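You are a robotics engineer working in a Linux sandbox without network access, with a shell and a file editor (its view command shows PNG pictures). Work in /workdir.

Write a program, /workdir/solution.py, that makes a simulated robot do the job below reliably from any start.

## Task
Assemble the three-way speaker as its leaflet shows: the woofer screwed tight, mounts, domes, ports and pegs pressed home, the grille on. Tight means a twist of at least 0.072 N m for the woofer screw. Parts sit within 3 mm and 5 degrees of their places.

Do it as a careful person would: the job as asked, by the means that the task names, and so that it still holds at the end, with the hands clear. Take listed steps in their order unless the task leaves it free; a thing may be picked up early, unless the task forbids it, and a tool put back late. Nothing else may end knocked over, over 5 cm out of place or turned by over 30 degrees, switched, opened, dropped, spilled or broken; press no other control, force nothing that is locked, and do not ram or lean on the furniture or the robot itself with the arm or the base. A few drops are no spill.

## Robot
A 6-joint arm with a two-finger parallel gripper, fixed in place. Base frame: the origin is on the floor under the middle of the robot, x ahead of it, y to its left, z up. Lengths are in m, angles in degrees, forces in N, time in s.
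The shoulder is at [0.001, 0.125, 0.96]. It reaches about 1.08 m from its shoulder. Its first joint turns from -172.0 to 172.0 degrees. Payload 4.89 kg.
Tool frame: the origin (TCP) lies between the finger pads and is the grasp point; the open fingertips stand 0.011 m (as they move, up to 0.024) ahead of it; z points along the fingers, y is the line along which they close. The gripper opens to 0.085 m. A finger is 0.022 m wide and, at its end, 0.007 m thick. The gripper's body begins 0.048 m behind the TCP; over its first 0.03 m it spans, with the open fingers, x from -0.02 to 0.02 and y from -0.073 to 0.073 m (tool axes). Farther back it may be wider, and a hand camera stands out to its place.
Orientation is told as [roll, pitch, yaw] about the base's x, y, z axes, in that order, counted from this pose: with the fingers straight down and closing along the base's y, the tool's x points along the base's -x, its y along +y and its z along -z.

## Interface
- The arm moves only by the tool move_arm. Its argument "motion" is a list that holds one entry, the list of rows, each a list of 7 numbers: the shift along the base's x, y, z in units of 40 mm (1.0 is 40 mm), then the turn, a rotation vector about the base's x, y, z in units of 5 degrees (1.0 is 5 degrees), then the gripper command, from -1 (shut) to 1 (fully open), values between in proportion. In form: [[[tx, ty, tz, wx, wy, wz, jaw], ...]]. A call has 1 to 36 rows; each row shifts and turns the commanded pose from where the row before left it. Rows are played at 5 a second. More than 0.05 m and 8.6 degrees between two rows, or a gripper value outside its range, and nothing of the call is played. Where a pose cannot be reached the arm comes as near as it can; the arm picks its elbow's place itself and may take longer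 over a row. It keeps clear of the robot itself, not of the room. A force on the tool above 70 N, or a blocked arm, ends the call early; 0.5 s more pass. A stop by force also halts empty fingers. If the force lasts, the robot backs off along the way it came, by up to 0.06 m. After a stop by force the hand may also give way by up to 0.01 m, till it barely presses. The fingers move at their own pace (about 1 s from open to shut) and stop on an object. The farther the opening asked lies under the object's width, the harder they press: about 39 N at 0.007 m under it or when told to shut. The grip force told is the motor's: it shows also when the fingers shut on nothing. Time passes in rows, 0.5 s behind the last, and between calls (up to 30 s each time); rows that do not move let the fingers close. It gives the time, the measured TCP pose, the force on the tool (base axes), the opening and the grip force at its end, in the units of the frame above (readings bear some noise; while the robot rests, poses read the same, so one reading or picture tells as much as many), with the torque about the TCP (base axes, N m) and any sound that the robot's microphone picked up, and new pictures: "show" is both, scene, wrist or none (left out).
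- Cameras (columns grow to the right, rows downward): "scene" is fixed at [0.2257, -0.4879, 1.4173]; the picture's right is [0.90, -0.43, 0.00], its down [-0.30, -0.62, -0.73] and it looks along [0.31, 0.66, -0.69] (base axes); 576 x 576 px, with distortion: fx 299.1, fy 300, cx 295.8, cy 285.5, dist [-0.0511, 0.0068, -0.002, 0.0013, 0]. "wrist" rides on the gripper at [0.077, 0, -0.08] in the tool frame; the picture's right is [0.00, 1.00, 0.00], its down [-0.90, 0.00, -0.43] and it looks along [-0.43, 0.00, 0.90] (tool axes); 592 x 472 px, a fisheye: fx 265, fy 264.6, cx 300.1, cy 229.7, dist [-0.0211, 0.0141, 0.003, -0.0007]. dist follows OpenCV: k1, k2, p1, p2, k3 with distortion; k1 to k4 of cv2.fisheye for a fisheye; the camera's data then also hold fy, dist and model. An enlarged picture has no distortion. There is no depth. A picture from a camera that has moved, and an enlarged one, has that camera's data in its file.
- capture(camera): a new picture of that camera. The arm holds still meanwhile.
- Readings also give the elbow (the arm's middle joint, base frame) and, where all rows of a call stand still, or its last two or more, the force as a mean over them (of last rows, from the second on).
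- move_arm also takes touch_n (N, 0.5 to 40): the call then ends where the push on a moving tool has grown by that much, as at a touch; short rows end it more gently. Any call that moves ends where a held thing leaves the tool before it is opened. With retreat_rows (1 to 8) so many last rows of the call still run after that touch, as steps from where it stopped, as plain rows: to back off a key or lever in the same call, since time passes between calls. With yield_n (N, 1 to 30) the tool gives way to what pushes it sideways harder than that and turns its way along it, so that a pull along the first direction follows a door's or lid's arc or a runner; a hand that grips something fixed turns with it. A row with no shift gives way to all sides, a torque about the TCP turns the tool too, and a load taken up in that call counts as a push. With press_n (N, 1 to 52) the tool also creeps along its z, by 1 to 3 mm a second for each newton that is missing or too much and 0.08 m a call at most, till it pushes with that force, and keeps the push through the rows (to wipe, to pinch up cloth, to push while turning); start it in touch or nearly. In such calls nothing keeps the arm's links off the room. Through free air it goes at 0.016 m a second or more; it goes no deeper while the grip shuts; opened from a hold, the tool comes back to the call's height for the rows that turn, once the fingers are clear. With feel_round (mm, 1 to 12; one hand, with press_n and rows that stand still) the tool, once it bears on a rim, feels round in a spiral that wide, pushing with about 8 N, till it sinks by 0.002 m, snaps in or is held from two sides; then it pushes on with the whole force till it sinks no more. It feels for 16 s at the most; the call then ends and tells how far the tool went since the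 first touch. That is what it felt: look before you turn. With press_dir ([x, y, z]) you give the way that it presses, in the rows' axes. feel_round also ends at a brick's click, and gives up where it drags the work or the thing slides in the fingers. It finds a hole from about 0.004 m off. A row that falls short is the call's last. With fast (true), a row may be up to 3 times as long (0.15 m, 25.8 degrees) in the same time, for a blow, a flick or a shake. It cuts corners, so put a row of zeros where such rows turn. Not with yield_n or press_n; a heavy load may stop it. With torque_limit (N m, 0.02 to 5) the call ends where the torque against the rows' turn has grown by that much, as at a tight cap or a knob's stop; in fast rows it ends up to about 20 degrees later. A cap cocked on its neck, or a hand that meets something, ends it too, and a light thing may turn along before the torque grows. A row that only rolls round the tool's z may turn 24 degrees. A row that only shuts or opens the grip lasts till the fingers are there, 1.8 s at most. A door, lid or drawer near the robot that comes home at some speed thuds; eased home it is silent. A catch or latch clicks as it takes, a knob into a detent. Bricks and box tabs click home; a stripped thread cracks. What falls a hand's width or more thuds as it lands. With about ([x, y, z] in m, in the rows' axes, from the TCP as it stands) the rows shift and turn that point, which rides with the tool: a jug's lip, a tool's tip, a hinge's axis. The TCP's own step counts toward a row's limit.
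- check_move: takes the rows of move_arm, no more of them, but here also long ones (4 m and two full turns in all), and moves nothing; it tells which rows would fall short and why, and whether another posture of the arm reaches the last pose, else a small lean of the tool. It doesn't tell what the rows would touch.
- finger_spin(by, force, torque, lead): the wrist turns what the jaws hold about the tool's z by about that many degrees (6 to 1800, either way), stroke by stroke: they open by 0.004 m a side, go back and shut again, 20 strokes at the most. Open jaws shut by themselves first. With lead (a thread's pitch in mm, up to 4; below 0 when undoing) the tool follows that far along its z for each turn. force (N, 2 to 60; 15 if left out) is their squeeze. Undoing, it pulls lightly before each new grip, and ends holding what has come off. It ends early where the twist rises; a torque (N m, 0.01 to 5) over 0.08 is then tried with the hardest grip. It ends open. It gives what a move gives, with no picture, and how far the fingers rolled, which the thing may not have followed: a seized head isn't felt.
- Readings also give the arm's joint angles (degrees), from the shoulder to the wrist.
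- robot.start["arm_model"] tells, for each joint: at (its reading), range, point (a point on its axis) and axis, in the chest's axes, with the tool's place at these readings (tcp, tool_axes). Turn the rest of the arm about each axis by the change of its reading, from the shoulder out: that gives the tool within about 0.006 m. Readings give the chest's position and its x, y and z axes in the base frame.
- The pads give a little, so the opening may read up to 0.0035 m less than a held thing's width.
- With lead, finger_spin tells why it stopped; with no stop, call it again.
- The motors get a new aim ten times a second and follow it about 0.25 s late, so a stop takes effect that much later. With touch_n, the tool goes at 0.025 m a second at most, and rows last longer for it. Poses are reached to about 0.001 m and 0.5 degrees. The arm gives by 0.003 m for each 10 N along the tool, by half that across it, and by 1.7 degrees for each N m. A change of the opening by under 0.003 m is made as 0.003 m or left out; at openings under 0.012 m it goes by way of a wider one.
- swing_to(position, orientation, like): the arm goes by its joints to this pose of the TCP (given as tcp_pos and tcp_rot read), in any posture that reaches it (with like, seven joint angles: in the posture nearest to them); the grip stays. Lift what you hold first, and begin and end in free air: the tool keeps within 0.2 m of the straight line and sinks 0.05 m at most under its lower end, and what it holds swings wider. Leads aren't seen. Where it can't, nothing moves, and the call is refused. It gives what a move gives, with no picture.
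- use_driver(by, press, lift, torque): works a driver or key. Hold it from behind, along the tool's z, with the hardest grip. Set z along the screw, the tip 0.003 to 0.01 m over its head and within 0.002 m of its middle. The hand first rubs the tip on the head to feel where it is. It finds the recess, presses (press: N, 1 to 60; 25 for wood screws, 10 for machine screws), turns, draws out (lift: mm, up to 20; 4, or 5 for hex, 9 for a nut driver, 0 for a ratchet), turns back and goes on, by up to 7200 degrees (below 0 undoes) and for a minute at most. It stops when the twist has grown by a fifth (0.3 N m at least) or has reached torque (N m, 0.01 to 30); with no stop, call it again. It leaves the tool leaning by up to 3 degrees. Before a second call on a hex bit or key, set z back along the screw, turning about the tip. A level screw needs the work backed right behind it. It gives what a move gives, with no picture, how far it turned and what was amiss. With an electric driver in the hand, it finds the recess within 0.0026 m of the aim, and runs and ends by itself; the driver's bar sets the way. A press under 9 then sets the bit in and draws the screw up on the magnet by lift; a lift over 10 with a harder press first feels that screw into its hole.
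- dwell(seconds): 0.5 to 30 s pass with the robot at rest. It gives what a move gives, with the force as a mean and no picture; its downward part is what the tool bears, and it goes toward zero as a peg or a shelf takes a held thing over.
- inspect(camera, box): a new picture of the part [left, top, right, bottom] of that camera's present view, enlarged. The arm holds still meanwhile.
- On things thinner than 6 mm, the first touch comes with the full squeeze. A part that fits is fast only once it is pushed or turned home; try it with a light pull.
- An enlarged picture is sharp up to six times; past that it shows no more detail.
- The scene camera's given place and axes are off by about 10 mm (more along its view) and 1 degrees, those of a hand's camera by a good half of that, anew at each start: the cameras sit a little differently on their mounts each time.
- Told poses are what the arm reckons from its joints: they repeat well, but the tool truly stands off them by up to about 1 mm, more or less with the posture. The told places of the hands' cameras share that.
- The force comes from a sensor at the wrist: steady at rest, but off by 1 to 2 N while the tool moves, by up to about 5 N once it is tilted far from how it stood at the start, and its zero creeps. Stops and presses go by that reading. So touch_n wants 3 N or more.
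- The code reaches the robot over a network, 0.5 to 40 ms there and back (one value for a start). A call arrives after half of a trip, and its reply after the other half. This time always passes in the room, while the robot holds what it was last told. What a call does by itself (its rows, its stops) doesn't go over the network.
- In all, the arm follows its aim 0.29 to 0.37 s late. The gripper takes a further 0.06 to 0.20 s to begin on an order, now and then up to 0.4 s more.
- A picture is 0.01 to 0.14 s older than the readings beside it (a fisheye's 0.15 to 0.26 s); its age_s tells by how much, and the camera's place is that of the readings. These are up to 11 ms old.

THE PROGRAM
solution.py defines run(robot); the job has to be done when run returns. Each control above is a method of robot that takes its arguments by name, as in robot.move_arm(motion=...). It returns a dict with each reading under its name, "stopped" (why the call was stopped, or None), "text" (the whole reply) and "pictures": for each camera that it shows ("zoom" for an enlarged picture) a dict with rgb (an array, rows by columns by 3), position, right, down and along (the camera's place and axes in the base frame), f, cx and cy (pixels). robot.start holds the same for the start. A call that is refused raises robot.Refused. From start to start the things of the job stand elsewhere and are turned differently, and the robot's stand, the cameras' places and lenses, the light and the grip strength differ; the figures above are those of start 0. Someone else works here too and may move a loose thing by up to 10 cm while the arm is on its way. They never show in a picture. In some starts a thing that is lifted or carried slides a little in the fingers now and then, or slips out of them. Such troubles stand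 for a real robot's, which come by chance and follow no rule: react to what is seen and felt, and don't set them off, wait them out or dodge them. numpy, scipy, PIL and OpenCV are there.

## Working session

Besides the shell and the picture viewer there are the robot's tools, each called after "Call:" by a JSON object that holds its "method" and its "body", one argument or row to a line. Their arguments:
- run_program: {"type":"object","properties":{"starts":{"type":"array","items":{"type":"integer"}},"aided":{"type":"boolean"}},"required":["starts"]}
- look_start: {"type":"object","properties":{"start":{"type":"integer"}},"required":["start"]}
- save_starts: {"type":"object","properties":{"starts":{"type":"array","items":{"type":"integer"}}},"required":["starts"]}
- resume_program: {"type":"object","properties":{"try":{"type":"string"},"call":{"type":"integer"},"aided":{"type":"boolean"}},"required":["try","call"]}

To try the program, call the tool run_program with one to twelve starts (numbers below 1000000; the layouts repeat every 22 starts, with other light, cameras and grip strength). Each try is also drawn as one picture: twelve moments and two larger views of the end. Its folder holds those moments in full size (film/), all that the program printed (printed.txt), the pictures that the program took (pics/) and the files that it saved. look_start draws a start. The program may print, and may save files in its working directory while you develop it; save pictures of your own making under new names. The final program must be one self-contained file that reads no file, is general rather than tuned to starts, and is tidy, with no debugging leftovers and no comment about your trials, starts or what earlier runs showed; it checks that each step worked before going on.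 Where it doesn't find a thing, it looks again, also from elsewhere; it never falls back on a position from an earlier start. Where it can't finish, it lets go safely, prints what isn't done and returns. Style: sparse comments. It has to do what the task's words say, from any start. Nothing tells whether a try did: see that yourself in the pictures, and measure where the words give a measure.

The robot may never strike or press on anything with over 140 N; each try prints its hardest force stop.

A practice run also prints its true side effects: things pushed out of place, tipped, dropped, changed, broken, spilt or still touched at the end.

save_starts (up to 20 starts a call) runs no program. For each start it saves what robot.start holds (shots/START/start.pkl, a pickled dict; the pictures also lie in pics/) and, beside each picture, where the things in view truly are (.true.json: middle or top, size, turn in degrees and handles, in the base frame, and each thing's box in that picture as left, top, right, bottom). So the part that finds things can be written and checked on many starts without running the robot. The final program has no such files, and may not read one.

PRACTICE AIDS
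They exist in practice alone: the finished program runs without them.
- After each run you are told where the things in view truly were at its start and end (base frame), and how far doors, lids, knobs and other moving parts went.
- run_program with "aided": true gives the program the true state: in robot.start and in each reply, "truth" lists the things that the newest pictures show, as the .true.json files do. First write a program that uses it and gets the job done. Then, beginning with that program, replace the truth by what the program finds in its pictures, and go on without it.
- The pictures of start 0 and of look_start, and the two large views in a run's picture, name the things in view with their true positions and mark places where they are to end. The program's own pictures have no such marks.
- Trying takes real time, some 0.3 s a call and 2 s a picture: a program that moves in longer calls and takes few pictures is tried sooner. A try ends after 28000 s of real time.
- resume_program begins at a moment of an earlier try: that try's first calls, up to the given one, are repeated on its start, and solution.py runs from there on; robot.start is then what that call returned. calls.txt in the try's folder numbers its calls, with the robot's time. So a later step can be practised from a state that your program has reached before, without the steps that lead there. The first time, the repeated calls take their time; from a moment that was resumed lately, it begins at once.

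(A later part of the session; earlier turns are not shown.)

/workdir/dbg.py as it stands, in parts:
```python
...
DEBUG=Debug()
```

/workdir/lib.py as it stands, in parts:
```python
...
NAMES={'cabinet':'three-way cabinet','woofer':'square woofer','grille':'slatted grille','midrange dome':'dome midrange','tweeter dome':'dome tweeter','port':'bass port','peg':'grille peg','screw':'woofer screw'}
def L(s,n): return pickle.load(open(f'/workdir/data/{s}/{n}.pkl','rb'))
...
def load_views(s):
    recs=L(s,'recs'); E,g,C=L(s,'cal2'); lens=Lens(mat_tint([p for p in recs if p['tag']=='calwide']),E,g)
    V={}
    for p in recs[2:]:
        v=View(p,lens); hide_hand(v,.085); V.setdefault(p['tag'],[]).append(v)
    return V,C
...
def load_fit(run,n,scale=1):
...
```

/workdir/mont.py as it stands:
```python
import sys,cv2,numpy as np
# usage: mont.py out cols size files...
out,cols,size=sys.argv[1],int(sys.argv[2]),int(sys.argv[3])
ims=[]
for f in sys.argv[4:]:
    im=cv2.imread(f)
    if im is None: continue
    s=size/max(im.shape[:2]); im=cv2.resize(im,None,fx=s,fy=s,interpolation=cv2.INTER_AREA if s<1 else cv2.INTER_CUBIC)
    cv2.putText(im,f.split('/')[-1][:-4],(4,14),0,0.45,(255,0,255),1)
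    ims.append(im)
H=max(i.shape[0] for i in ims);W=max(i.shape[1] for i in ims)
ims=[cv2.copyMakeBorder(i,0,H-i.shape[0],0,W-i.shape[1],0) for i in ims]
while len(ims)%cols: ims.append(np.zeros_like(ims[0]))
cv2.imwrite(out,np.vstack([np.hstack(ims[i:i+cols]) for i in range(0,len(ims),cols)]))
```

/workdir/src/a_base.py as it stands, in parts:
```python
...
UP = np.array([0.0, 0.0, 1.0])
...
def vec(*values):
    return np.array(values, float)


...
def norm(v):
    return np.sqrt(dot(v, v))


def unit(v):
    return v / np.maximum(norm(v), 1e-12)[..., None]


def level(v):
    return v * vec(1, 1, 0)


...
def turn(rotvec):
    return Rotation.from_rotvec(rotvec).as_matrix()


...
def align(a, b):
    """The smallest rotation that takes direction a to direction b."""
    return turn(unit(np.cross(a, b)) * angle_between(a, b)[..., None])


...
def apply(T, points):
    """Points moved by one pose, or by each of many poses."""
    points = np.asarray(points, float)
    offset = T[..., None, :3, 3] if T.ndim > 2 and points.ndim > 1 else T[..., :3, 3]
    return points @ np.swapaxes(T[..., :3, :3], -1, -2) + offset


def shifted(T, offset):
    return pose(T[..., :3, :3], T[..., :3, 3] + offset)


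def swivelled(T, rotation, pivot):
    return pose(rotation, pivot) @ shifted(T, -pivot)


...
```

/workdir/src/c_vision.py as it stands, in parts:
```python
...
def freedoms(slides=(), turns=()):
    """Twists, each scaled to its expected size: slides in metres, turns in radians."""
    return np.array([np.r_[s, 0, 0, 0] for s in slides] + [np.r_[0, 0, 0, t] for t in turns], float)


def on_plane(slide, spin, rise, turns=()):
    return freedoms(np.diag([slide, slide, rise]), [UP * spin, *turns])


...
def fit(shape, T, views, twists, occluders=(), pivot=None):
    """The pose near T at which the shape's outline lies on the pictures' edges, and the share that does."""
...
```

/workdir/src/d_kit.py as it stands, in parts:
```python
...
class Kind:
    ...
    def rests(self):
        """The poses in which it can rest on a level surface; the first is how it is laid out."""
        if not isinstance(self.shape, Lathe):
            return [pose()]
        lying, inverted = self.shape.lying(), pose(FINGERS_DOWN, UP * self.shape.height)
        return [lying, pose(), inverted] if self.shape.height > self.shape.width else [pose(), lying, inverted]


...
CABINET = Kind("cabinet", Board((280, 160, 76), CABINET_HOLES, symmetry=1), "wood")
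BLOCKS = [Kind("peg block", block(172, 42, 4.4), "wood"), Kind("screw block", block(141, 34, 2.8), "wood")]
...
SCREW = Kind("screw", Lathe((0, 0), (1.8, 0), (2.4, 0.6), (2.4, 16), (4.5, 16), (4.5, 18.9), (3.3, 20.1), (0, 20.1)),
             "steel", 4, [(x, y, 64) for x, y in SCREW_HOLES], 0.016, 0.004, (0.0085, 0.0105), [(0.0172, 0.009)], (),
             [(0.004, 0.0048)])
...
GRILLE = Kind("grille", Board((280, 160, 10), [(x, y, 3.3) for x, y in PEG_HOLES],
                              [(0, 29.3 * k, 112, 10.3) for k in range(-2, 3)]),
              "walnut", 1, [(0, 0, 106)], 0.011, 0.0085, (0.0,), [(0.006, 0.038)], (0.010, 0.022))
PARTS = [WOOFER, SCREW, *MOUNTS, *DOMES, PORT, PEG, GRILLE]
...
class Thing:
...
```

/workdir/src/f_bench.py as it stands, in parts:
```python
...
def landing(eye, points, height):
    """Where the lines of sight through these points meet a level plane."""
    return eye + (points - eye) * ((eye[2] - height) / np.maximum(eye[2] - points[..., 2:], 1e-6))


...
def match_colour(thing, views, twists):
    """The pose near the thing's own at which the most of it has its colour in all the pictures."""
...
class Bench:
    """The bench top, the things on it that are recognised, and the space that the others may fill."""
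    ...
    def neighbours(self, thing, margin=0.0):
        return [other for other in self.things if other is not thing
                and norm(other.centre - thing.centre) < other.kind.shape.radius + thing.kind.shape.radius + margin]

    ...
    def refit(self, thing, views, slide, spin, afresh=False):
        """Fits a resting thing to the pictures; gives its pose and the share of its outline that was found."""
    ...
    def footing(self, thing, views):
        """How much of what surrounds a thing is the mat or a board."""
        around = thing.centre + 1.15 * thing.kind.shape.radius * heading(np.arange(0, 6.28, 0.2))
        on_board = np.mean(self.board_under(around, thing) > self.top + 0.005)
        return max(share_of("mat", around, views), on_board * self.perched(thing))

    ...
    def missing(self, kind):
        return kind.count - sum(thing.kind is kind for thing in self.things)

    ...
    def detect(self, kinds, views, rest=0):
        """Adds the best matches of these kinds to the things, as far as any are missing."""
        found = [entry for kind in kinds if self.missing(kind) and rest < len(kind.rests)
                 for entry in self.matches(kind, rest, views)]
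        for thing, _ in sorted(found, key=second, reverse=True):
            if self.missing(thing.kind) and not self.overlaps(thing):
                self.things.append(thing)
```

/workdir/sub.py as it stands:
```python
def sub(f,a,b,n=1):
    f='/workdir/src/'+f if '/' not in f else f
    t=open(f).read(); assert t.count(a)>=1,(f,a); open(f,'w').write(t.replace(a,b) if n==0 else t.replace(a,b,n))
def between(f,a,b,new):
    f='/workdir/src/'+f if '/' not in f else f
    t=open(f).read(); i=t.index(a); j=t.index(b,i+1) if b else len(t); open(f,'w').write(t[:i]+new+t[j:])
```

```bash
cd /workdir; python3 mont.py o1/m.jpg 3 480 runs/036_start43/f067.jpg runs/036_start43/f075.jpg runs/036_start43/f089.jpg runs/036_start60/f014.jpg runs/036_start60/f015.jpg runs/036_start60/f016.jpg; cat src/c_vision.py
```

```text
# ---------------------------------------------------------------- pictures and outline fitting

def told_camera(picture):
    return pose(axes(vec(*picture["along"]), vec(*picture["right"])), picture["position"])


def chroma(rgb):
    red, green, blue = cv2.split(np.log(cv2.GaussianBlur(rgb.astype(np.float32), (0, 0), 0.8) + 8))
    return green - red, green - blue


def mat_tint(pictures):
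    """The chroma that the green mat has in one camera's pictures."""
    a, b = (np.concatenate([c.ravel() for c in part]) for part in zip(*(chroma(p["rgb"]) for p in pictures)))
    green = (a + b > 0.24) & (a > 0.09) & (b > 0.04)
    return (float(np.median(a[green])), float(np.median(b[green]))) if green.mean() > 0.01 else (0.19, 0.16)


@dataclass
class Lens:
    """How the hand camera differs from what is told of it."""
    tint: tuple
    correction: np.ndarray = field(default_factory=pose)
    gain: float = 1.0
    mount: np.ndarray = field(default_factory=lambda: CAMERA_MOUNT)     # its told pose in the tool's frame


class View:
    """A picture, the pose of its camera, and the part of it that is not hidden."""

    def __init__(self, picture, lens):
        self.rgb, self.lens = np.asarray(picture["rgb"]), lens
        self.told = told_camera(picture)
        self.focal = vec(picture["f"], picture.get("fy", picture["f"]))
        self.centre = vec(picture["cx"], picture["cy"]) - 0.5
        self.fisheye = picture["dist"] if picture.get("model") == "fisheye" else None
        self.clear = np.pad(np.ones(np.array(self.rgb.shape[:2]) - 6, np.uint8), 3)
        if self.fisheye is not None:
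            rows, columns = np.indices(self.clear.shape)
            self.clear[np.hypot(columns - self.centre[0], rows - self.centre[1]) > 1.06 * self.focal[0]] = 0
        self.colours = {}

    @property
    def camera(self):
        return self.told @ self.lens.correction

    @property
    def eye(self):
        return self.camera[:3, 3]

    def project(self, points, lens=None):
        lens = lens or self.lens
        local = apply(inverse(self.told @ lens.correction), points)
        xy = local[..., :2] / np.maximum(local[..., 2:], 1e-4)
        if self.fisheye is not None:
            radius = np.maximum(norm(xy), 1e-9)
            theta = np.arctan(radius)
            xy = xy * (theta / radius * np.polyval([*self.fisheye[::-1], 1], theta ** 2))[..., None]
        return np.clip(xy * self.focal * lens.gain + self.centre, -5000, 5000)

    def sees(self, points):
        return lookup(self.clear, self.project(points)) > 0

    def pixel_size(self, point):
        local = apply(inverse(self.camera), point)
        return (max(local[2], 1e-3) if self.fisheye is None else norm(local)) / self.focal[0]

    def cover(self, image, points, value):
        cv2.fillConvexPoly(image, cv2.convexHull(np.round(self.project(points)).astype(np.int32)), value)

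    def colour(self, material):
        """How much each pixel looks like this material, from 0 to 255."""
        if (material, self.lens.tint) not in self.colours:
            a, b = (channel - offset for channel, offset in zip(chroma(self.rgb), self.lens.tint))
            mat = ramp(np.hypot(a, b), 0.1, 0.06)
            grey = ramp(a, -0.04, -0.11) * ramp(a, -0.33, -0.27) * ramp(b, 0.05, -0.02)
            glare = ramp(self.rgb[..., 0].astype(np.float32), 235, 248)
            daylight = (self.rgb[..., 1] * mat).sum() / mat.sum() if mat.mean() > 0.02 else 125
            shares = {"mat": mat, "grey": grey, "black": grey * ramp(self.rgb[..., 1] / daylight, 1.0, 0.8),
                      "steel": np.maximum(grey, 0.5 * (1 - mat)), "brass": ramp(b, 0.25, 0.6),
                      "walnut": ramp(a, -0.3, -0.44) * ramp(b, 0.3, 0.2),
                      "wood": np.maximum(ramp(a, -0.2, -0.28) * ramp(b, 0.03, 0.1), glare * ramp(b, 0.06, 0.14))}
            self.colours[material, self.lens.tint] = (255 * shares[material]).astype(np.uint8)
        return self.colours[material, self.lens.tint]

    def shows(self, material, points):
        return lookup(self.colour(material) * self.clear, self.project(points)) / np.float32(255)

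    @lru_cache(maxsize=12)
    def slope(self, blur):
        """Derivatives along the columns and rows of brightness and two colour differences."""
        rgb = cv2.GaussianBlur(self.rgb.astype(np.float32), (0, 0), blur)
        light = rgb.mean(2)
        scale = 260 / (light + 40)
        tones = np.dstack([130 * np.log(light + 40), (rgb[..., 0] - rgb[..., 1]) * scale,
                           (rgb[..., 2] - rgb[..., 1]) * scale * 0.6])
        return [(cv2.Scharr(tones, -1, *order, scale=blur) / 2).astype(np.int16) for order in ((1, 0), (0, 1))]


class Edges:
    """The picture's edges along the normals of a model's outline."""

    def __init__(self, view, shape, T, reach, occluders=()):
        points, tangents = shape.outline(apply(inverse(T), view.eye))
        points, tangents = apply(T, points), tangents @ T[:3, :3].T
        keep = view.sees(points)
        for other in occluders:
            keep[keep] = other.unhidden(points[keep], view.eye)
        self.view, self.points = view, points[keep]
        self.uv = view.project(self.points)
        self.normals = unit(view.project(self.points + 1e-4 * tangents[keep]) - self.uv)[:, ::-1] * vec(1, -1)
        self.step = 0.5 if reach < 12 else 1.0
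        half = int(reach / self.step) + 2
        self.offsets = np.arange(-half, half + 1) * self.step
        spots = self.uv[:, None] + self.offsets[:, None] * self.normals[:, None]
        dx, dy = (lookup(d, spots) / 16 for d in view.slope(0.8 if reach < 12 else 1.2))
        nx, ny = self.normals[:, 0, None, None], self.normals[:, 1, None, None]
        self.strength = norm(dx * nx + dy * ny)
        peak = self.strength >= ndimage.maximum_filter1d(self.strength, 5, axis=1)
        peak[:, [0, -1]] = False
        clean = np.maximum(self.strength - norm(dy * nx - dx * ny) - 1, 0) * peak * lookup(view.clear, spots)
        within = int(max(1.5, 0.0008 / view.pixel_size(T[:3, 3])) / self.step)
        shadow = ndimage.minimum_filter1d(lookup(view.colour("mat"), spots), 2 * within + 1, axis=1) / 255
        self.weight = clean / (clean + 4) * (1 - 0.85 * shadow)

    def rates(self, twists, pivot):
        """Pixels along the normals for a unit of each twist."""
        moves = twists[:, None, :3] + np.cross(twists[:, None, 3:], self.points - pivot)
        return dot(self.view.project(self.points + 1e-3 * moves) - self.uv, self.normals).T * 1e3

    def agreement(self, shifts, width):
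        table = ndimage.gaussian_filter1d(self.weight, width / self.step, axis=1, mode="constant")
        table = np.minimum(table * 2.5 * width / self.step,
                           ndimage.maximum_filter1d(self.weight, int(4 * width / self.step) | 1, axis=1))
        table[:, [0, -1]] = 0
        index = np.clip((shifts - self.offsets[0]) / self.step + 0.5, 0, len(self.offsets) - 1).astype(int)
        return np.take_along_axis(table, index, 1).sum(0)

    def nearest(self, width):
        """For each outline point, the offset of the likeliest edge and its weight."""
        score = self.weight * np.exp(-0.5 * (self.offsets / width) ** 2)
        best, rows = score[:, 1:-1].argmax(1) + 1, np.arange(len(score))
        a, b, c = (self.strength[rows, best + k] for k in (-1, 0, 1))
        fraction = np.clip(0.5 * (a - c) / np.minimum(a - 2 * b + c, -1e-6), -0.5, 0.5)
        return self.offsets[best] + fraction * self.step, self.weight[rows, best]


def freedoms(slides=(), turns=()):
    """Twists, each scaled to its expected size: slides in metres, turns in radians."""
    return np.array([np.r_[s, 0, 0, 0] for s in slides] + [np.r_[0, 0, 0, t] for t in turns], float)


def on_plane(slide, spin, rise, turns=()):
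    return freedoms(np.diag([slide, slide, rise]), [UP * spin, *turns])


def twisted(T, twist, pivot):
    return shifted(swivelled(T, turn(twist[3:]), pivot), twist[:3])


def fit(shape, T, views, twists, occluders=(), pivot=None):
    """The pose near T at which the shape's outline lies on the pictures' edges, and the share that does."""
    pivot = apply(T, shape.middle) if pivot is None else pivot
    extent = norm(norm(twists[:, :3]) + shape.radius * norm(twists[:, 3:]))
    pixel = min((view.pixel_size(pivot) for view in views), default=1.0)
    random = np.random.default_rng(0)
    state = np.zeros(len(twists))

    def survey(reach):
        now = twisted(T, state @ twists, pivot)
        found = [Edges(view, shape, now, reach, occluders) for view in views]
        found = [edges for edges in found if len(edges.points)]
        return found, [edges.rates(twists, pivot + state @ twists[:, :3]) for edges in found]

    spread = 1.0
    while spread * extent / pixel > 1.2:
        found, rates = survey(min(2.5 * spread * extent / pixel + 2, 150))
        if not found:
            return T, 0.0
        guesses, scatter = np.zeros((1, len(twists))), spread
        for _ in range(3):
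            guesses = np.repeat(guesses, 1200 // len(guesses), 0)
            guesses = guesses + scatter * random.normal(size=guesses.shape)
            width = max(0.16 * scatter * extent / pixel, 0.8)
            score = sum(edges.agreement(rate @ guesses.T, width) for edges, rate in zip(found, rates))
            score = score - 0.004 * score.max() * ((state + guesses) ** 2).sum(1)
            guesses, scatter = guesses[np.argsort(-score)[:20]], scatter * 0.4
        state += guesses[0]
        spread *= 0.2
    for width in (2.0, 1.5, 1.2, 1.0):
        found, rates = survey(4)
        if not found:
            return T, 0.0
        offsets, weights = (np.concatenate(x) for x in zip(*(edges.nearest(width) for edges in found)))
        rate, change = np.vstack(rates), np.zeros(len(twists))
        for _ in range(4):
            trust = weights / (1 + ((offsets - rate @ change) / (0.6 * width)) ** 2)
            change = np.linalg.solve(rate.T @ (rate * trust[:, None]) + 4 * np.eye(len(twists)),
                                     rate.T @ (trust * offsets) - 4 * state)
        state += change
    hits = (weights > 0.2) & (np.abs(offsets - rate @ change) < max(1.2, 0.00025 / pixel))
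    return twisted(T, state @ twists, pivot), hits.sum() / max(len(hits), 40)


def calibrate(views, shape, T, doubt, height=None):
    """Corrects the views' lens from a level shape that they show from several sides; gives the shape's pose."""
    matches, lens = [], views[0].lens
    for view in views:
        if view.sees(apply(T, shape.curves[0])).mean() > 0.35:
            seen, quality = fit(shape, T, [view], freedoms(np.eye(3) * doubt, np.eye(3) * 0.012))
            if quality > 0.55:
                edges = Edges(view, shape, seen, 4)
                offsets, weights = edges.nearest(1.0)
                matches.append((view, apply(inverse(seen), edges.points), edges.uv + offsets[:, None] * edges.normals,
                                edges.normals * (weights * (np.abs(offsets) < 1.5))[:, None]))
    if len(matches) < 6:
        raise Trouble("the cabinet was not seen from enough sides")

    def unpack(x):
        return Lens(lens.tint, pose(turn(x[3:6]), x[:3]), 1 + x[6]), twisted(T, np.r_[x[7:10], 0, 0, x[10]], T[:3, 3])

    def errors(x):
        guess, place = unpack(x)
        return np.concatenate([dot(view.project(apply(place, points), guess) - uv, normals)
                               for view, points, uv, normals in matches]
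                              + [x[3:7] * 100, [] if height is None else np.full(400, (place[2, 3] - height) * 1000)])

    rough = least_squares(errors, np.zeros(11), x_scale=0.001).x
    best, T = unpack(least_squares(errors, rough, x_scale=0.001, loss="soft_l1", f_scale=0.3).x)
    lens.correction, lens.gain = best.correction, best.gain
    return T
```

View /workdir/o1/m.jpg

```text
The path /workdir/o1/m.jpg does not exist. Please provide a valid path.
```

```bash
cd /workdir; ls -la o1 o2 v | head; cat mont.py; cat lib.py | head -80; ls runs/036_start43 | head -20
```

```text
-rw-r--r-- 1 agent agent  593 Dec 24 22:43 o1
-rw-r--r-- 1 agent agent  550 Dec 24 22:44 o2

v:
total 22240
drwxr-xr-x  2 agent agent    4096 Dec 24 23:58 .
drwxr-xr-x 11 agent agent    4096 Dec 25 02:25 ..
-rw-r--r--  1 agent agent 1486579 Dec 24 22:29 77.png
-rw-r--r--  1 agent agent 1481608 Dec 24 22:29 78.png
-rw-r--r--  1 agent agent 2668822 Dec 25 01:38 a.png
import sys,cv2,numpy as np
# usage: mont.py out cols size files...
out,cols,size=sys.argv[1],int(sys.argv[2]),int(sys.argv[3])
ims=[]
for f in sys.argv[4:]:
    im=cv2.imread(f)
    if im is None: continue
    s=size/max(im.shape[:2]); im=cv2.resize(im,None,fx=s,fy=s,interpolation=cv2.INTER_AREA if s<1 else cv2.INTER_CUBIC)
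    cv2.putText(im,f.split('/')[-1][:-4],(4,14),0,0.45,(255,0,255),1)
    ims.append(im)
H=max(i.shape[0] for i in ims);W=max(i.shape[1] for i in ims)
ims=[cv2.copyMakeBorder(i,0,H-i.shape[0],0,W-i.shape[1],0) for i in ims]
while len(ims)%cols: ims.append(np.zeros_like(ims[0]))
cv2.imwrite(out,np.vstack([np.hstack(ims[i:i+cols]) for i in range(0,len(ims),cols)]))
import glob,pickle,time,sys
from dbg import DEBUG
for _f in sorted(glob.glob('/workdir/src/[a-w]_*.py')): exec(compile(open(_f).read(),_f,'exec'))
np.set_printoptions(precision=4,suppress=True,linewidth=200)
NAMES={'cabinet':'three-way cabinet','woofer':'square woofer','grille':'slatted grille','midrange dome':'dome midrange','tweeter dome':'dome tweeter','port':'bass port','peg':'grille peg','screw':'woofer screw'}
def L(s,n): return pickle.load(open(f'/workdir/data/{s}/{n}.pkl','rb'))
def draw(view,things,scale=1):
    im=cv2.resize(view.rgb[...,::-1].copy(),None,fx=scale,fy=scale,interpolation=cv2.INTER_CUBIC)
    for t in things:
        P,_=t.kind.shape.outline(apply(inverse(t.T),view.eye))
        for u in (view.project(apply(t.T,P))+.5)*scale-.5: cv2.circle(im,(int(u[0]*8),int(u[1]*8)),6,(255,0,255),-1,cv2.LINE_AA,3)
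    return im
def tile(ims,cols,size=None,out='/workdir/v/a.png'):
    if size: ims=[cv2.resize(i,None,fx=size/max(i.shape[:2]),fy=size/max(i.shape[:2]),interpolation=cv2.INTER_AREA) for i in ims]
    H=max(i.shape[0] for i in ims);W=max(i.shape[1] for i in ims)
    ims=[cv2.copyMakeBorder(i,0,H-i.shape[0],0,W-i.shape[1],0) for i in ims]
    while len(ims)%cols: ims.append(np.zeros_like(ims[0]))
    cv2.imwrite(out,np.vstack([np.hstack(ims[i:i+cols]) for i in range(0,len(ims),cols)]))
def load_views(s):
    recs=L(s,'recs'); E,g,C=L(s,'cal2'); lens=Lens(mat_tint([p for p in recs if p['tag']=='calwide']),E,g)
    V={}
    for p in recs[2:]:
        v=View(p,lens); hide_hand(v,.085); V.setdefault(p['tag'],[]).append(v)
    return V,C
KINDS={k.name:k for k in PARTS+BLOCKS+[CABINET]}
def load_bench(s):
    things,frame,depth,bits,shape=L(s,'bench'); kin=Kinematics(L(s,'start'))
    b=Bench.__new__(Bench); b.things=[Thing(KINDS[n],T) for n,T in things]; b.cabinet=b.things[0]; b.base=kin.base; b.top=b.cabinet.T[2,3]
    b.frame,b.depth=frame,depth; b.filled=np.unpackbits(bits)[:np.prod(shape)].reshape(shape).astype(bool)
    back=b.ORIGIN[1]+np.arange(shape[1])*b.CELL>depth
    b.filled&=ndimage.binary_dilation(ndimage.binary_opening(b.filled[...,1:3].all(-1),np.ones((2,2))))[...,None]|back[None,:,None]; b.measure_clutter()
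    return b,kin
def load_fit(run,n,scale=1):
    d=pickle.load(open(f'{run}/f{n:03d}.pkl','rb')); lens=Lens(*d['lens']); views=[]
    for png,told,focal,centre,fisheye,clear in d['views']:
        rgb=cv2.imdecode(png,1); clear=np.unpackbits(clear)[:rgb.shape[0]*rgb.shape[1]].reshape(rgb.shape[:2])
        if scale!=1: rgb=cv2.resize(rgb,None,fx=scale,fy=scale,interpolation=cv2.INTER_AREA); clear=cv2.resize(clear,rgb.shape[1::-1],interpolation=cv2.INTER_NEAREST)
        v=View.__new__(View); v.rgb,v.lens,v.told,v.focal,v.centre,v.fisheye,v.clear,v.colours=rgb,lens,told,focal*scale,(centre+.5)*scale-.5,fisheye,clear,{}
        views.append(v)
    b=Bench.__new__(Bench); b.things=[Thing(KINDS[k],T,np.zeros(3) if s else None) for k,T,s in d['things']]; b.cabinet=b.things[0]; b.top=b.cabinet.T[2,3]
    t=Thing(KINDS[d['kind']],d['T0']); b.things.append(t)
    return d,b,t,views
def load_moves(run):
    out=[]
    with open(f'{run}/moves.pkl','rb') as f:
        while True:
            try: out.append(pickle.load(f))
            except EOFError: return out
def load_state(run,nn):
    s=pickle.load(open(f'/workdir/runs/{run}/state{nn:02d}.pkl','rb')); kin=Kinematics(pickle.load(open(f'/workdir/runs/{run}/start.pkl','rb')))
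    b=object.__new__(Bench); b.things=[Thing(KINDS[n],T,seat) for n,T,seat in s['things']]
    b.cabinet=b.things[0]; b.base=kin.base; b.top=s['top']; b.frame=s['frame']; b.depth=s['depth']; b.refuted=[]; 
    b.filled=np.unpackbits(s['bits'])[:np.prod(s['shape'])].reshape(s['shape']).astype(bool); b.measure_clutter()
    return b,kin,Planner(kin,b)
def load_pics(run,t0,t1,lens,width=0.085):
    import json
    from PIL import Image
    calls=[l.split() for l in open(f'/workdir/runs/{run}/calls.txt') if l[0].isdigit()]
    times=[float(c[1]) for c in calls if c[3] in ('capture','inspect')]
    files=sorted(glob.glob(f'/workdir/runs/{run}/pics/*.json'),key=lambda f:int(f.split('/')[-1].split('_')[0]))[2:]
    out=[]
    for f,t in zip(files,times):
        if t0<=t<=t1:
            d=json.load(open(f)); d['rgb']=np.array(Image.open(f[:-4]+'png').convert('RGB')); v=View(d,lens); hide_hand(v,width); v.time=t; v.name=f.split('/')[-1]; out.append(v)
    return out
calls.txt
f001.jpg
f001.pkl
f002.jpg
f002.pkl
f003.jpg
f003.pkl
f004.jpg
f004.pkl
f005.jpg
f006.jpg
f006.pkl
f007.jpg
f008.jpg
f009.jpg
f009.pkl
f010.jpg
f010.pkl
f011.jpg
f011.pkl
```

```bash
cd /workdir; python3 mont.py v/m.jpg 3 480 runs/036_start43/f067.jpg runs/036_start43/f075.jpg runs/036_start43/f089.jpg runs/036_start60/f014.jpg runs/036_start60/f015.jpg runs/036_start60/f016.jpg
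```

```text
(no output)
```

View /workdir/v/m.jpg

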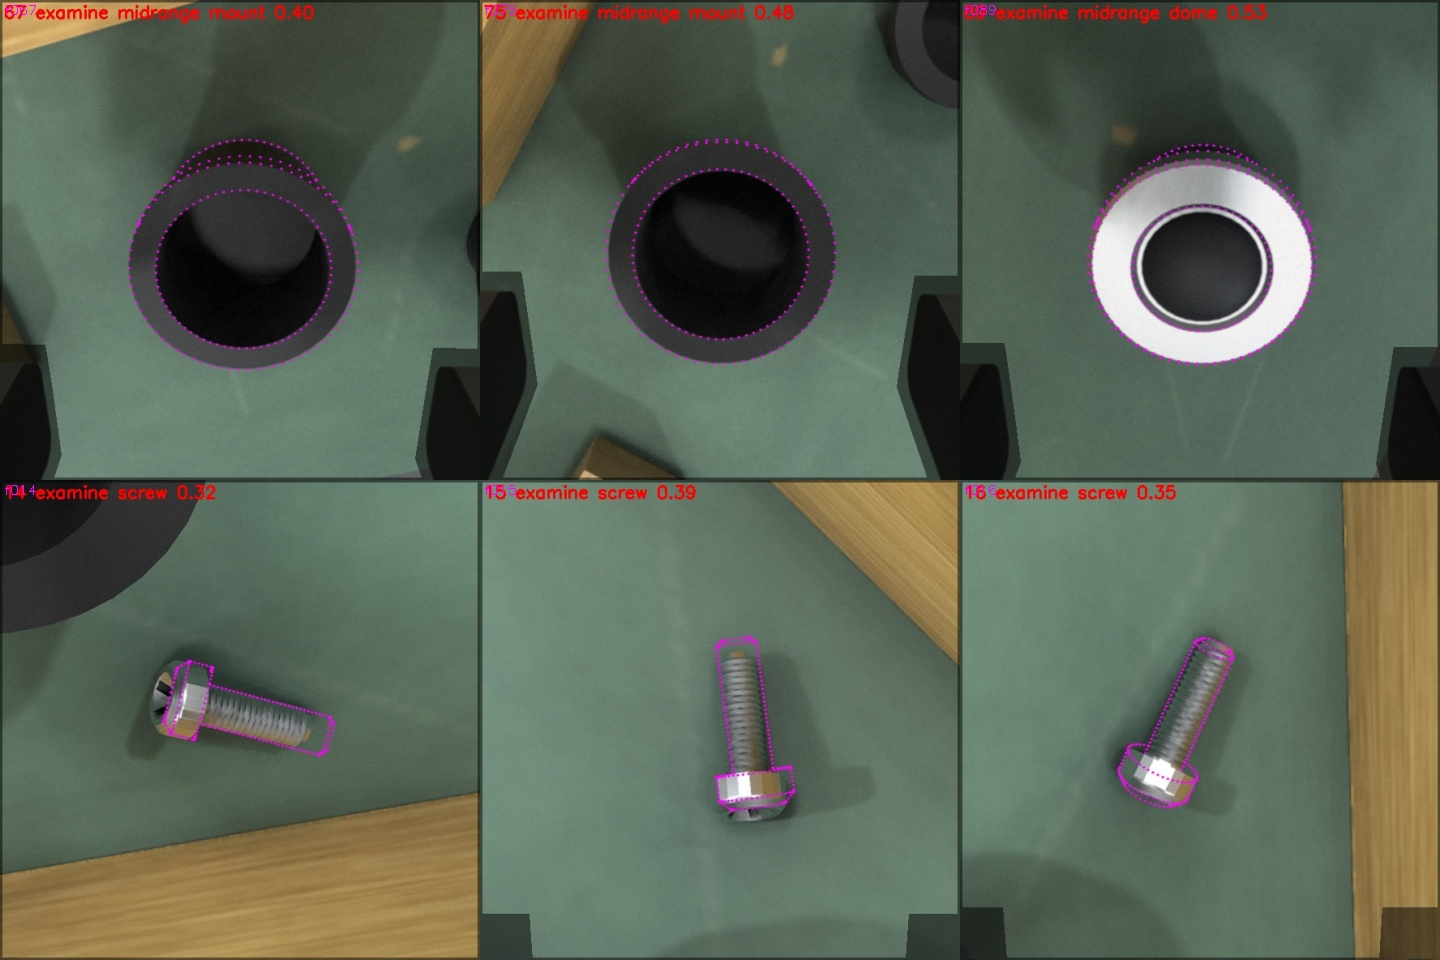

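```bash
cd /workdir; cat > t59.py <<'E'
from lib import *
for n in (14,15,16,24,27): 
    d,b,t,v=load_fit('runs/036_start60',n); print(n,'pitch',np.degrees(np.arcsin(t.T[2,2])), 'rest',np.degrees(np.arcsin(SCREW.rests[0][2,2])))
for n in (67,75,89,90):
    d,b,t,v=load_fit('runs/036_start43',n); ray=unit(v[0].eye-t.centre)
    T,q=fit(t.kind.shape,t.T,v,on_plane(0.002,1e-6,1e-6)); T2,q2=fit(t.kind.shape,t.T,v,np.vstack([on_plane(0.002,1e-6,1e-6),freedoms([ray*0.001])]))
    print(n,q,q2,(T2-T)[:3,3]*1000)
E
OMP_NUM_THREADS=1 python3 t59.py; grep -h "height" runs/03[56]_*/log.txt | cut -c1-170; cat t16.py
```

```text
14 pitch -7.799999999999873 rest 7.799999999999875
15 pitch -7.799999999999871 rest 7.799999999999875
16 pitch -7.799999999999873 rest 7.799999999999875
24 pitch -7.799999999999873 rest 7.799999999999875
27 pitch -7.799999999999873 rest 7.799999999999875
67 0.39603960396039606 0.8374384236453202 [-0.593   0.5362 -1.6863]
75 0.4797687861271676 0.8908045977011494 [-0.6245  0.4032 -1.8741]
89 0.5291828793774319 0.5175097276264592 [-0.0215  0.1044 -0.3234]
90 0.6567164179104478 0.6305970149253731 [-0.1176  0.1131 -0.3323]
 123.2   363 height -0.0006798 [-0.01 -0.   -0.01] [-0.   -0.01 -0.01] 0.9995
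 121.1   324 height 0.0001648 [ 0. -0.  0.] [-0.01 -0.   -0.  ] 0.9994
 123.5   365 height -0.000713 [-0.01  0.01  0.  ] [-0.01 -0.01 -0.  ] 0.9987
 109.3   300 height -0.0003641 [-0.  0.  0.] [-0.   -0.01  0.  ] 1.002
 106.2   322 height -0.0006031 [ 0. -0.  0.] [-0.   -0.01 -0.  ] 1.001
 114.7   361 height -0.0009851 [ 1.03 -2.15  8.36] [ 0.02 -0.28  0.25] 1.001 [ 77.   0. -80.]
 121.0   359 height -0.0004609 [ 1.77  9.32 14.07] [-0.04  0.03 -0.61] 1.001 [ 79.53   0.13 -78.87]
 115.5   363 height -0.0007782 [0.79 2.93 3.24] [ 0.03  0.23 -0.53] 0.9993 [ 77.   0. -80.]
 126.2   384 height -0.0009488 [-1.49  1.39  6.88] [0.98 0.06 0.2 ] 0.9997 [ 77.   0. -80.]
 123.6   364 height -3.594e-05 [ 0.76 -0.89  1.13] [-0.42 -0.2  -0.01] 0.9989 [ 77.   0. -80.]
 116.0   353 height -0.0001019 [  1.04   4.87 -20.8 ] [-0.49  0.31  0.05] 1 [ 73.98   0.07 -73.76]
from lib import *
for s in map(int,sys.argv[1:]):
    V,C=load_views(s); th=L(s,'truth'); t0=time.time()
    wides=V['calwide']+V['survey']; zooms=V['cal']+V['tile']
    b=Bench(Thing(CABINET,C),vec(.06,0,.96),wides)
    b.detect([GRILLE,*BLOCKS],wides); t1=time.time()
    b.detect(PARTS,zooms+wides); t2=time.time()
    b.carve(wides+zooms); t3=time.time()
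    bad=[]
    for t in b.things[1:]:
        c=[vec(*x['centre']) for x in th if x['name']==NAMES.get(t.kind.name,t.kind.name)]
        e=min([norm((x-t.centre)) for x in c],default=0)*1000
        if e>3.5 and "block" not in t.kind.name: bad.append((t.kind.name,round(float(e),1)))
    print(s,'depth',round(b.depth,2),'missing',[k.name for k in PARTS+BLOCKS if b.missing(k)],bad,np.round([t1-t0,t2-t1,t3-t2],1),flush=True)
    pickle.dump(([(t.kind.name,t.T) for t in b.things],b.frame,b.depth,np.packbits(b.filled),b.filled.shape),open(f'data/{s}/bench.pkl','wb'))
```

```bash
cd /workdir; python3 - <<'E'
from sub import *
between('f_bench.py','    def refit(self','    def footing(self','''    def refit(self, thing, views, slide, spin, afresh=False):
        """Fits a resting thing to the pictures; gives its pose and the share of its outline that was found."""
        shape, starts, perched = thing.kind.shape, [thing.T], self.perched(thing)
        twists = on_plane(slide, spin if thing.lying or shape.symmetry else 1e-6, 1e-6)
        wider = on_plane(0.15 * shape.radius, 0.15, 1e-6)
        ray, across = unit(views[0].eye - thing.centre), unit(np.cross(UP, thing.T[:3, 2]))
        if perched:
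            twists = np.vstack([twists, freedoms([ray * 0.0015], [across * 0.08])])
            wider = np.vstack([wider, freedoms([ray * 0.008], [across * 0.25])])
        elif afresh and shape.width > 0.02:
            twists = np.vstack([twists, freedoms([ray * 0.001])])
        if afresh and thing.lying:
            starts.append(match_colour(thing, views, wider))
            if perched:
                flat = align(thing.T[:3, 2], level(thing.T[:3, 2]) + UP * thing.kind.rests[0][2, 2])
                low = landing(views[0].eye, thing.centre, self.top + apply(thing.kind.rests[0], shape.middle)[2])
                starts.append(shifted(swivelled(thing.T, flat, thing.centre), low - thing.centre))
            for T in starts[:]:
                on_bench = apply(T, shape.skin)[:, 2].max() < self.top + shape.width + 0.002
                end_for_end = turn(math.pi * (UP if on_bench else unit(UP - T[:3, 2] * T[2, 2])))
                starts.append(swivelled(T, end_for_end, apply(T, shape.middle)))
        T, quality = max((fit(shape, T, views, twists, self.neighbours(thing, 0.06)) for T in starts), key=second)
        sunk = max(self.top - apply(T, shape.skin)[:, 2].min(), 0) if perched else (thing.T - T)[2, 3]
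        return shifted(T, ray * sunk / max(ray[2], 0.5)), quality

''')
E
cat > t60.py <<'E'
from lib import *
rows=[]
DEBUG.detail=lambda *a: rows.append(a)
for s in map(int,sys.argv[1:]):
    V,C=load_views(s); th=L(s,'truth'); rows.clear()
    wides=V['calwide']+V['survey']; zooms=V['cal']+V['tile']
    b=Bench(Thing(CABINET,C),vec(.06,0,.96),wides)
    b.detect([GRILLE,*BLOCKS],wides); b.detect(PARTS,zooms+wides)
    low={}
    for name,c,score,q,foot,like in rows:
        if any(t.kind.name==name and norm(t.centre-c)<1e-6 for t in b.things):
            low[name]=np.minimum(low.get(name,[9,9]),[q,like])
    bad=[]
    for t in b.things[1:]:
        c=[vec(*x['centre']) for x in th if x['name']==NAMES.get(t.kind.name,t.kind.name)]
        e=min([norm((x-t.centre)) for x in c],default=0)*1000
        if e>3.5 and "block" not in t.kind.name: bad.append((t.kind.name,round(float(e),1)))
    print(s,' '.join(f"{k[:3]}{k[-5:-3] if ' ' in k else ''}:{v[0]:.2f}/{v[1]:.2f}" for k,v in sorted(low.items())),'missing',[k.name for k in PARTS+BLOCKS if b.missing(k)],bad,flush=True)
E
ls data; export OMP_NUM_THREADS=1 OPENBLAS_NUM_THREADS=1; (timeout 550 python3 t60.py 0 1 2 3 4 5 6 7 8 9 10 > o1 2>&1 &  timeout 550 python3 t60.py 11 12 13 14 15 16 17 18 19 20 21 > o2 2>&1; wait); cat o1 o2
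```

```text
0
1
10
11
12
13
14
15
16
17
18
19
2
20
21
3
4
5
6
7
8
9
0 gri:0.83/0.61 mid d:0.69/0.94 midmo:1.00/0.96 peg:0.76/0.77 pegbl:0.89/0.83 por:0.79/0.91 scr:0.39/0.59 scrbl:0.97/0.89 twe d:0.77/0.94 twemo:0.94/0.96 woo:0.94/0.55 missing [] []
1 gri:0.86/0.68 mid d:0.67/0.92 midmo:1.00/0.97 peg:0.76/0.65 pegbl:0.85/0.83 por:0.84/0.92 scr:0.40/0.60 scrbl:0.98/0.85 twe d:0.72/0.97 twemo:0.95/0.93 woo:0.96/0.55 missing [] []
2 gri:0.88/0.62 mid d:0.59/0.95 midmo:0.96/0.98 peg:0.67/0.66 pegbl:0.79/0.91 por:0.80/0.94 scr:0.28/0.57 scrbl:0.89/0.91 twe d:0.72/0.98 twemo:0.91/0.94 woo:0.86/0.56 missing [] [('tweeter dome', 3.6), ('midrange dome', 3.6)]
3 gri:0.80/0.66 mid d:0.72/0.99 midmo:0.91/0.96 peg:0.69/0.60 pegbl:0.88/0.86 por:0.78/0.94 scr:0.38/0.57 scrbl:0.93/0.93 twe d:0.67/0.97 twemo:0.98/0.92 woo:0.90/0.59 missing [] []
4 gri:0.91/0.58 mid d:0.67/0.95 midmo:0.93/0.96 peg:0.76/0.71 pegbl:0.89/0.84 por:0.79/0.93 scr:0.38/0.56 scrbl:0.97/0.88 twe d:0.70/0.94 twemo:0.97/0.95 woo:0.95/0.53 missing [] []
5 gri:0.87/0.59 mid d:0.72/0.98 midmo:0.92/0.95 peg:0.74/0.64 pegbl:0.93/0.91 por:0.71/0.95 scr:0.39/0.61 scrbl:0.94/0.93 twe d:0.73/0.95 twemo:0.93/0.97 woo:0.94/0.51 missing [] []
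6 gri:0.76/0.53 mid d:0.58/1.00 midmo:0.89/0.93 peg:0.71/0.39 pegbl:0.82/0.81 por:0.80/0.94 scr:0.33/0.60 scrbl:0.97/0.87 twe d:0.65/0.92 twemo:0.96/0.95 woo:0.91/0.51 missing [] []
7 gri:0.85/0.67 mid d:0.67/0.88 midmo:0.95/0.96 peg:0.63/0.47 pegbl:0.79/0.87 por:0.78/0.94 scr:0.33/0.59 scrbl:0.89/0.87 twe d:0.55/0.94 twemo:0.89/0.97 woo:0.93/0.53 missing [] []
8 gri:0.81/0.60 mid d:0.71/1.00 midmo:0.95/0.96 peg:0.69/0.67 pegbl:0.81/0.85 por:0.79/0.93 scr:0.36/0.63 scrbl:0.96/0.88 twe d:0.74/0.97 twemo:0.95/0.93 woo:0.94/0.56 missing [] []
11 gri:0.81/0.73 mid d:0.66/0.98 midmo:0.90/0.95 peg:0.61/0.54 pegbl:0.86/0.83 por:0.78/0.93 scr:0.36/0.61 scrbl:0.92/0.91 twe d:0.81/0.99 twemo:0.89/0.93 woo:0.92/0.48 missing [] []
12 gri:0.78/0.70 mid d:0.74/0.99 midmo:0.93/0.95 peg:0.69/0.59 pegbl:0.81/0.89 por:0.84/0.96 scr:0.40/0.61 scrbl:0.87/0.92 twe d:0.71/0.93 twemo:1.00/0.94 woo:0.94/0.55 missing [] []
13 gri:0.81/0.67 mid d:0.64/0.95 midmo:1.00/0.96 peg:0.68/0.53 pegbl:0.89/0.89 por:0.76/0.92 scr:0.33/0.64 scrbl:0.89/0.93 twe d:0.82/0.98 twemo:0.75/0.90 woo:0.92/0.57 missing [] [('tweeter dome', 4.1), ('midrange dome', 4.0)]
14 gri:0.87/0.54 mid d:0.64/0.93 midmo:0.83/0.96 peg:0.68/0.44 pegbl:0.91/0.89 por:0.82/0.92 scr:0.37/0.62 scrbl:0.84/0.87 twe d:0.75/0.99 twemo:0.93/0.96 woo:0.89/0.53 missing [] []
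15 gri:0.80/0.62 mid d:0.63/0.94 midmo:0.93/0.95 peg:0.72/0.72 pegbl:0.78/0.84 por:0.79/0.92 scr:0.34/0.59 scrbl:0.89/0.88 twe d:0.69/0.93 twemo:0.78/0.93 woo:0.90/0.55 missing [] [('tweeter dome', 3.5)]
16 gri:0.78/0.69 mid d:0.71/1.00 midmo:0.89/0.93 peg:0.62/0.43 pegbl:0.73/0.88 por:0.65/0.92 scr:0.36/0.64 scrbl:0.87/0.93 twe d:0.75/0.99 twemo:0.82/0.93 woo:0.89/0.57 missing [] []
17 gri:0.82/0.60 mid d:0.62/0.96 midmo:0.78/0.94 peg:0.63/0.56 pegbl:0.80/0.86 por:0.72/0.90 scr:0.35/0.56 scrbl:0.93/0.89 twe d:0.80/1.00 twemo:0.76/0.95 woo:0.85/0.48 missing [] []
18 gri:0.79/0.75 mid d:0.72/0.99 midmo:0.91/0.96 peg:0.73/0.59 pegbl:0.89/0.88 por:0.78/0.95 scr:0.36/0.58 scrbl:0.94/0.93 twe d:0.76/0.96 twemo:0.92/0.98 woo:0.92/0.54 missing [] []
```

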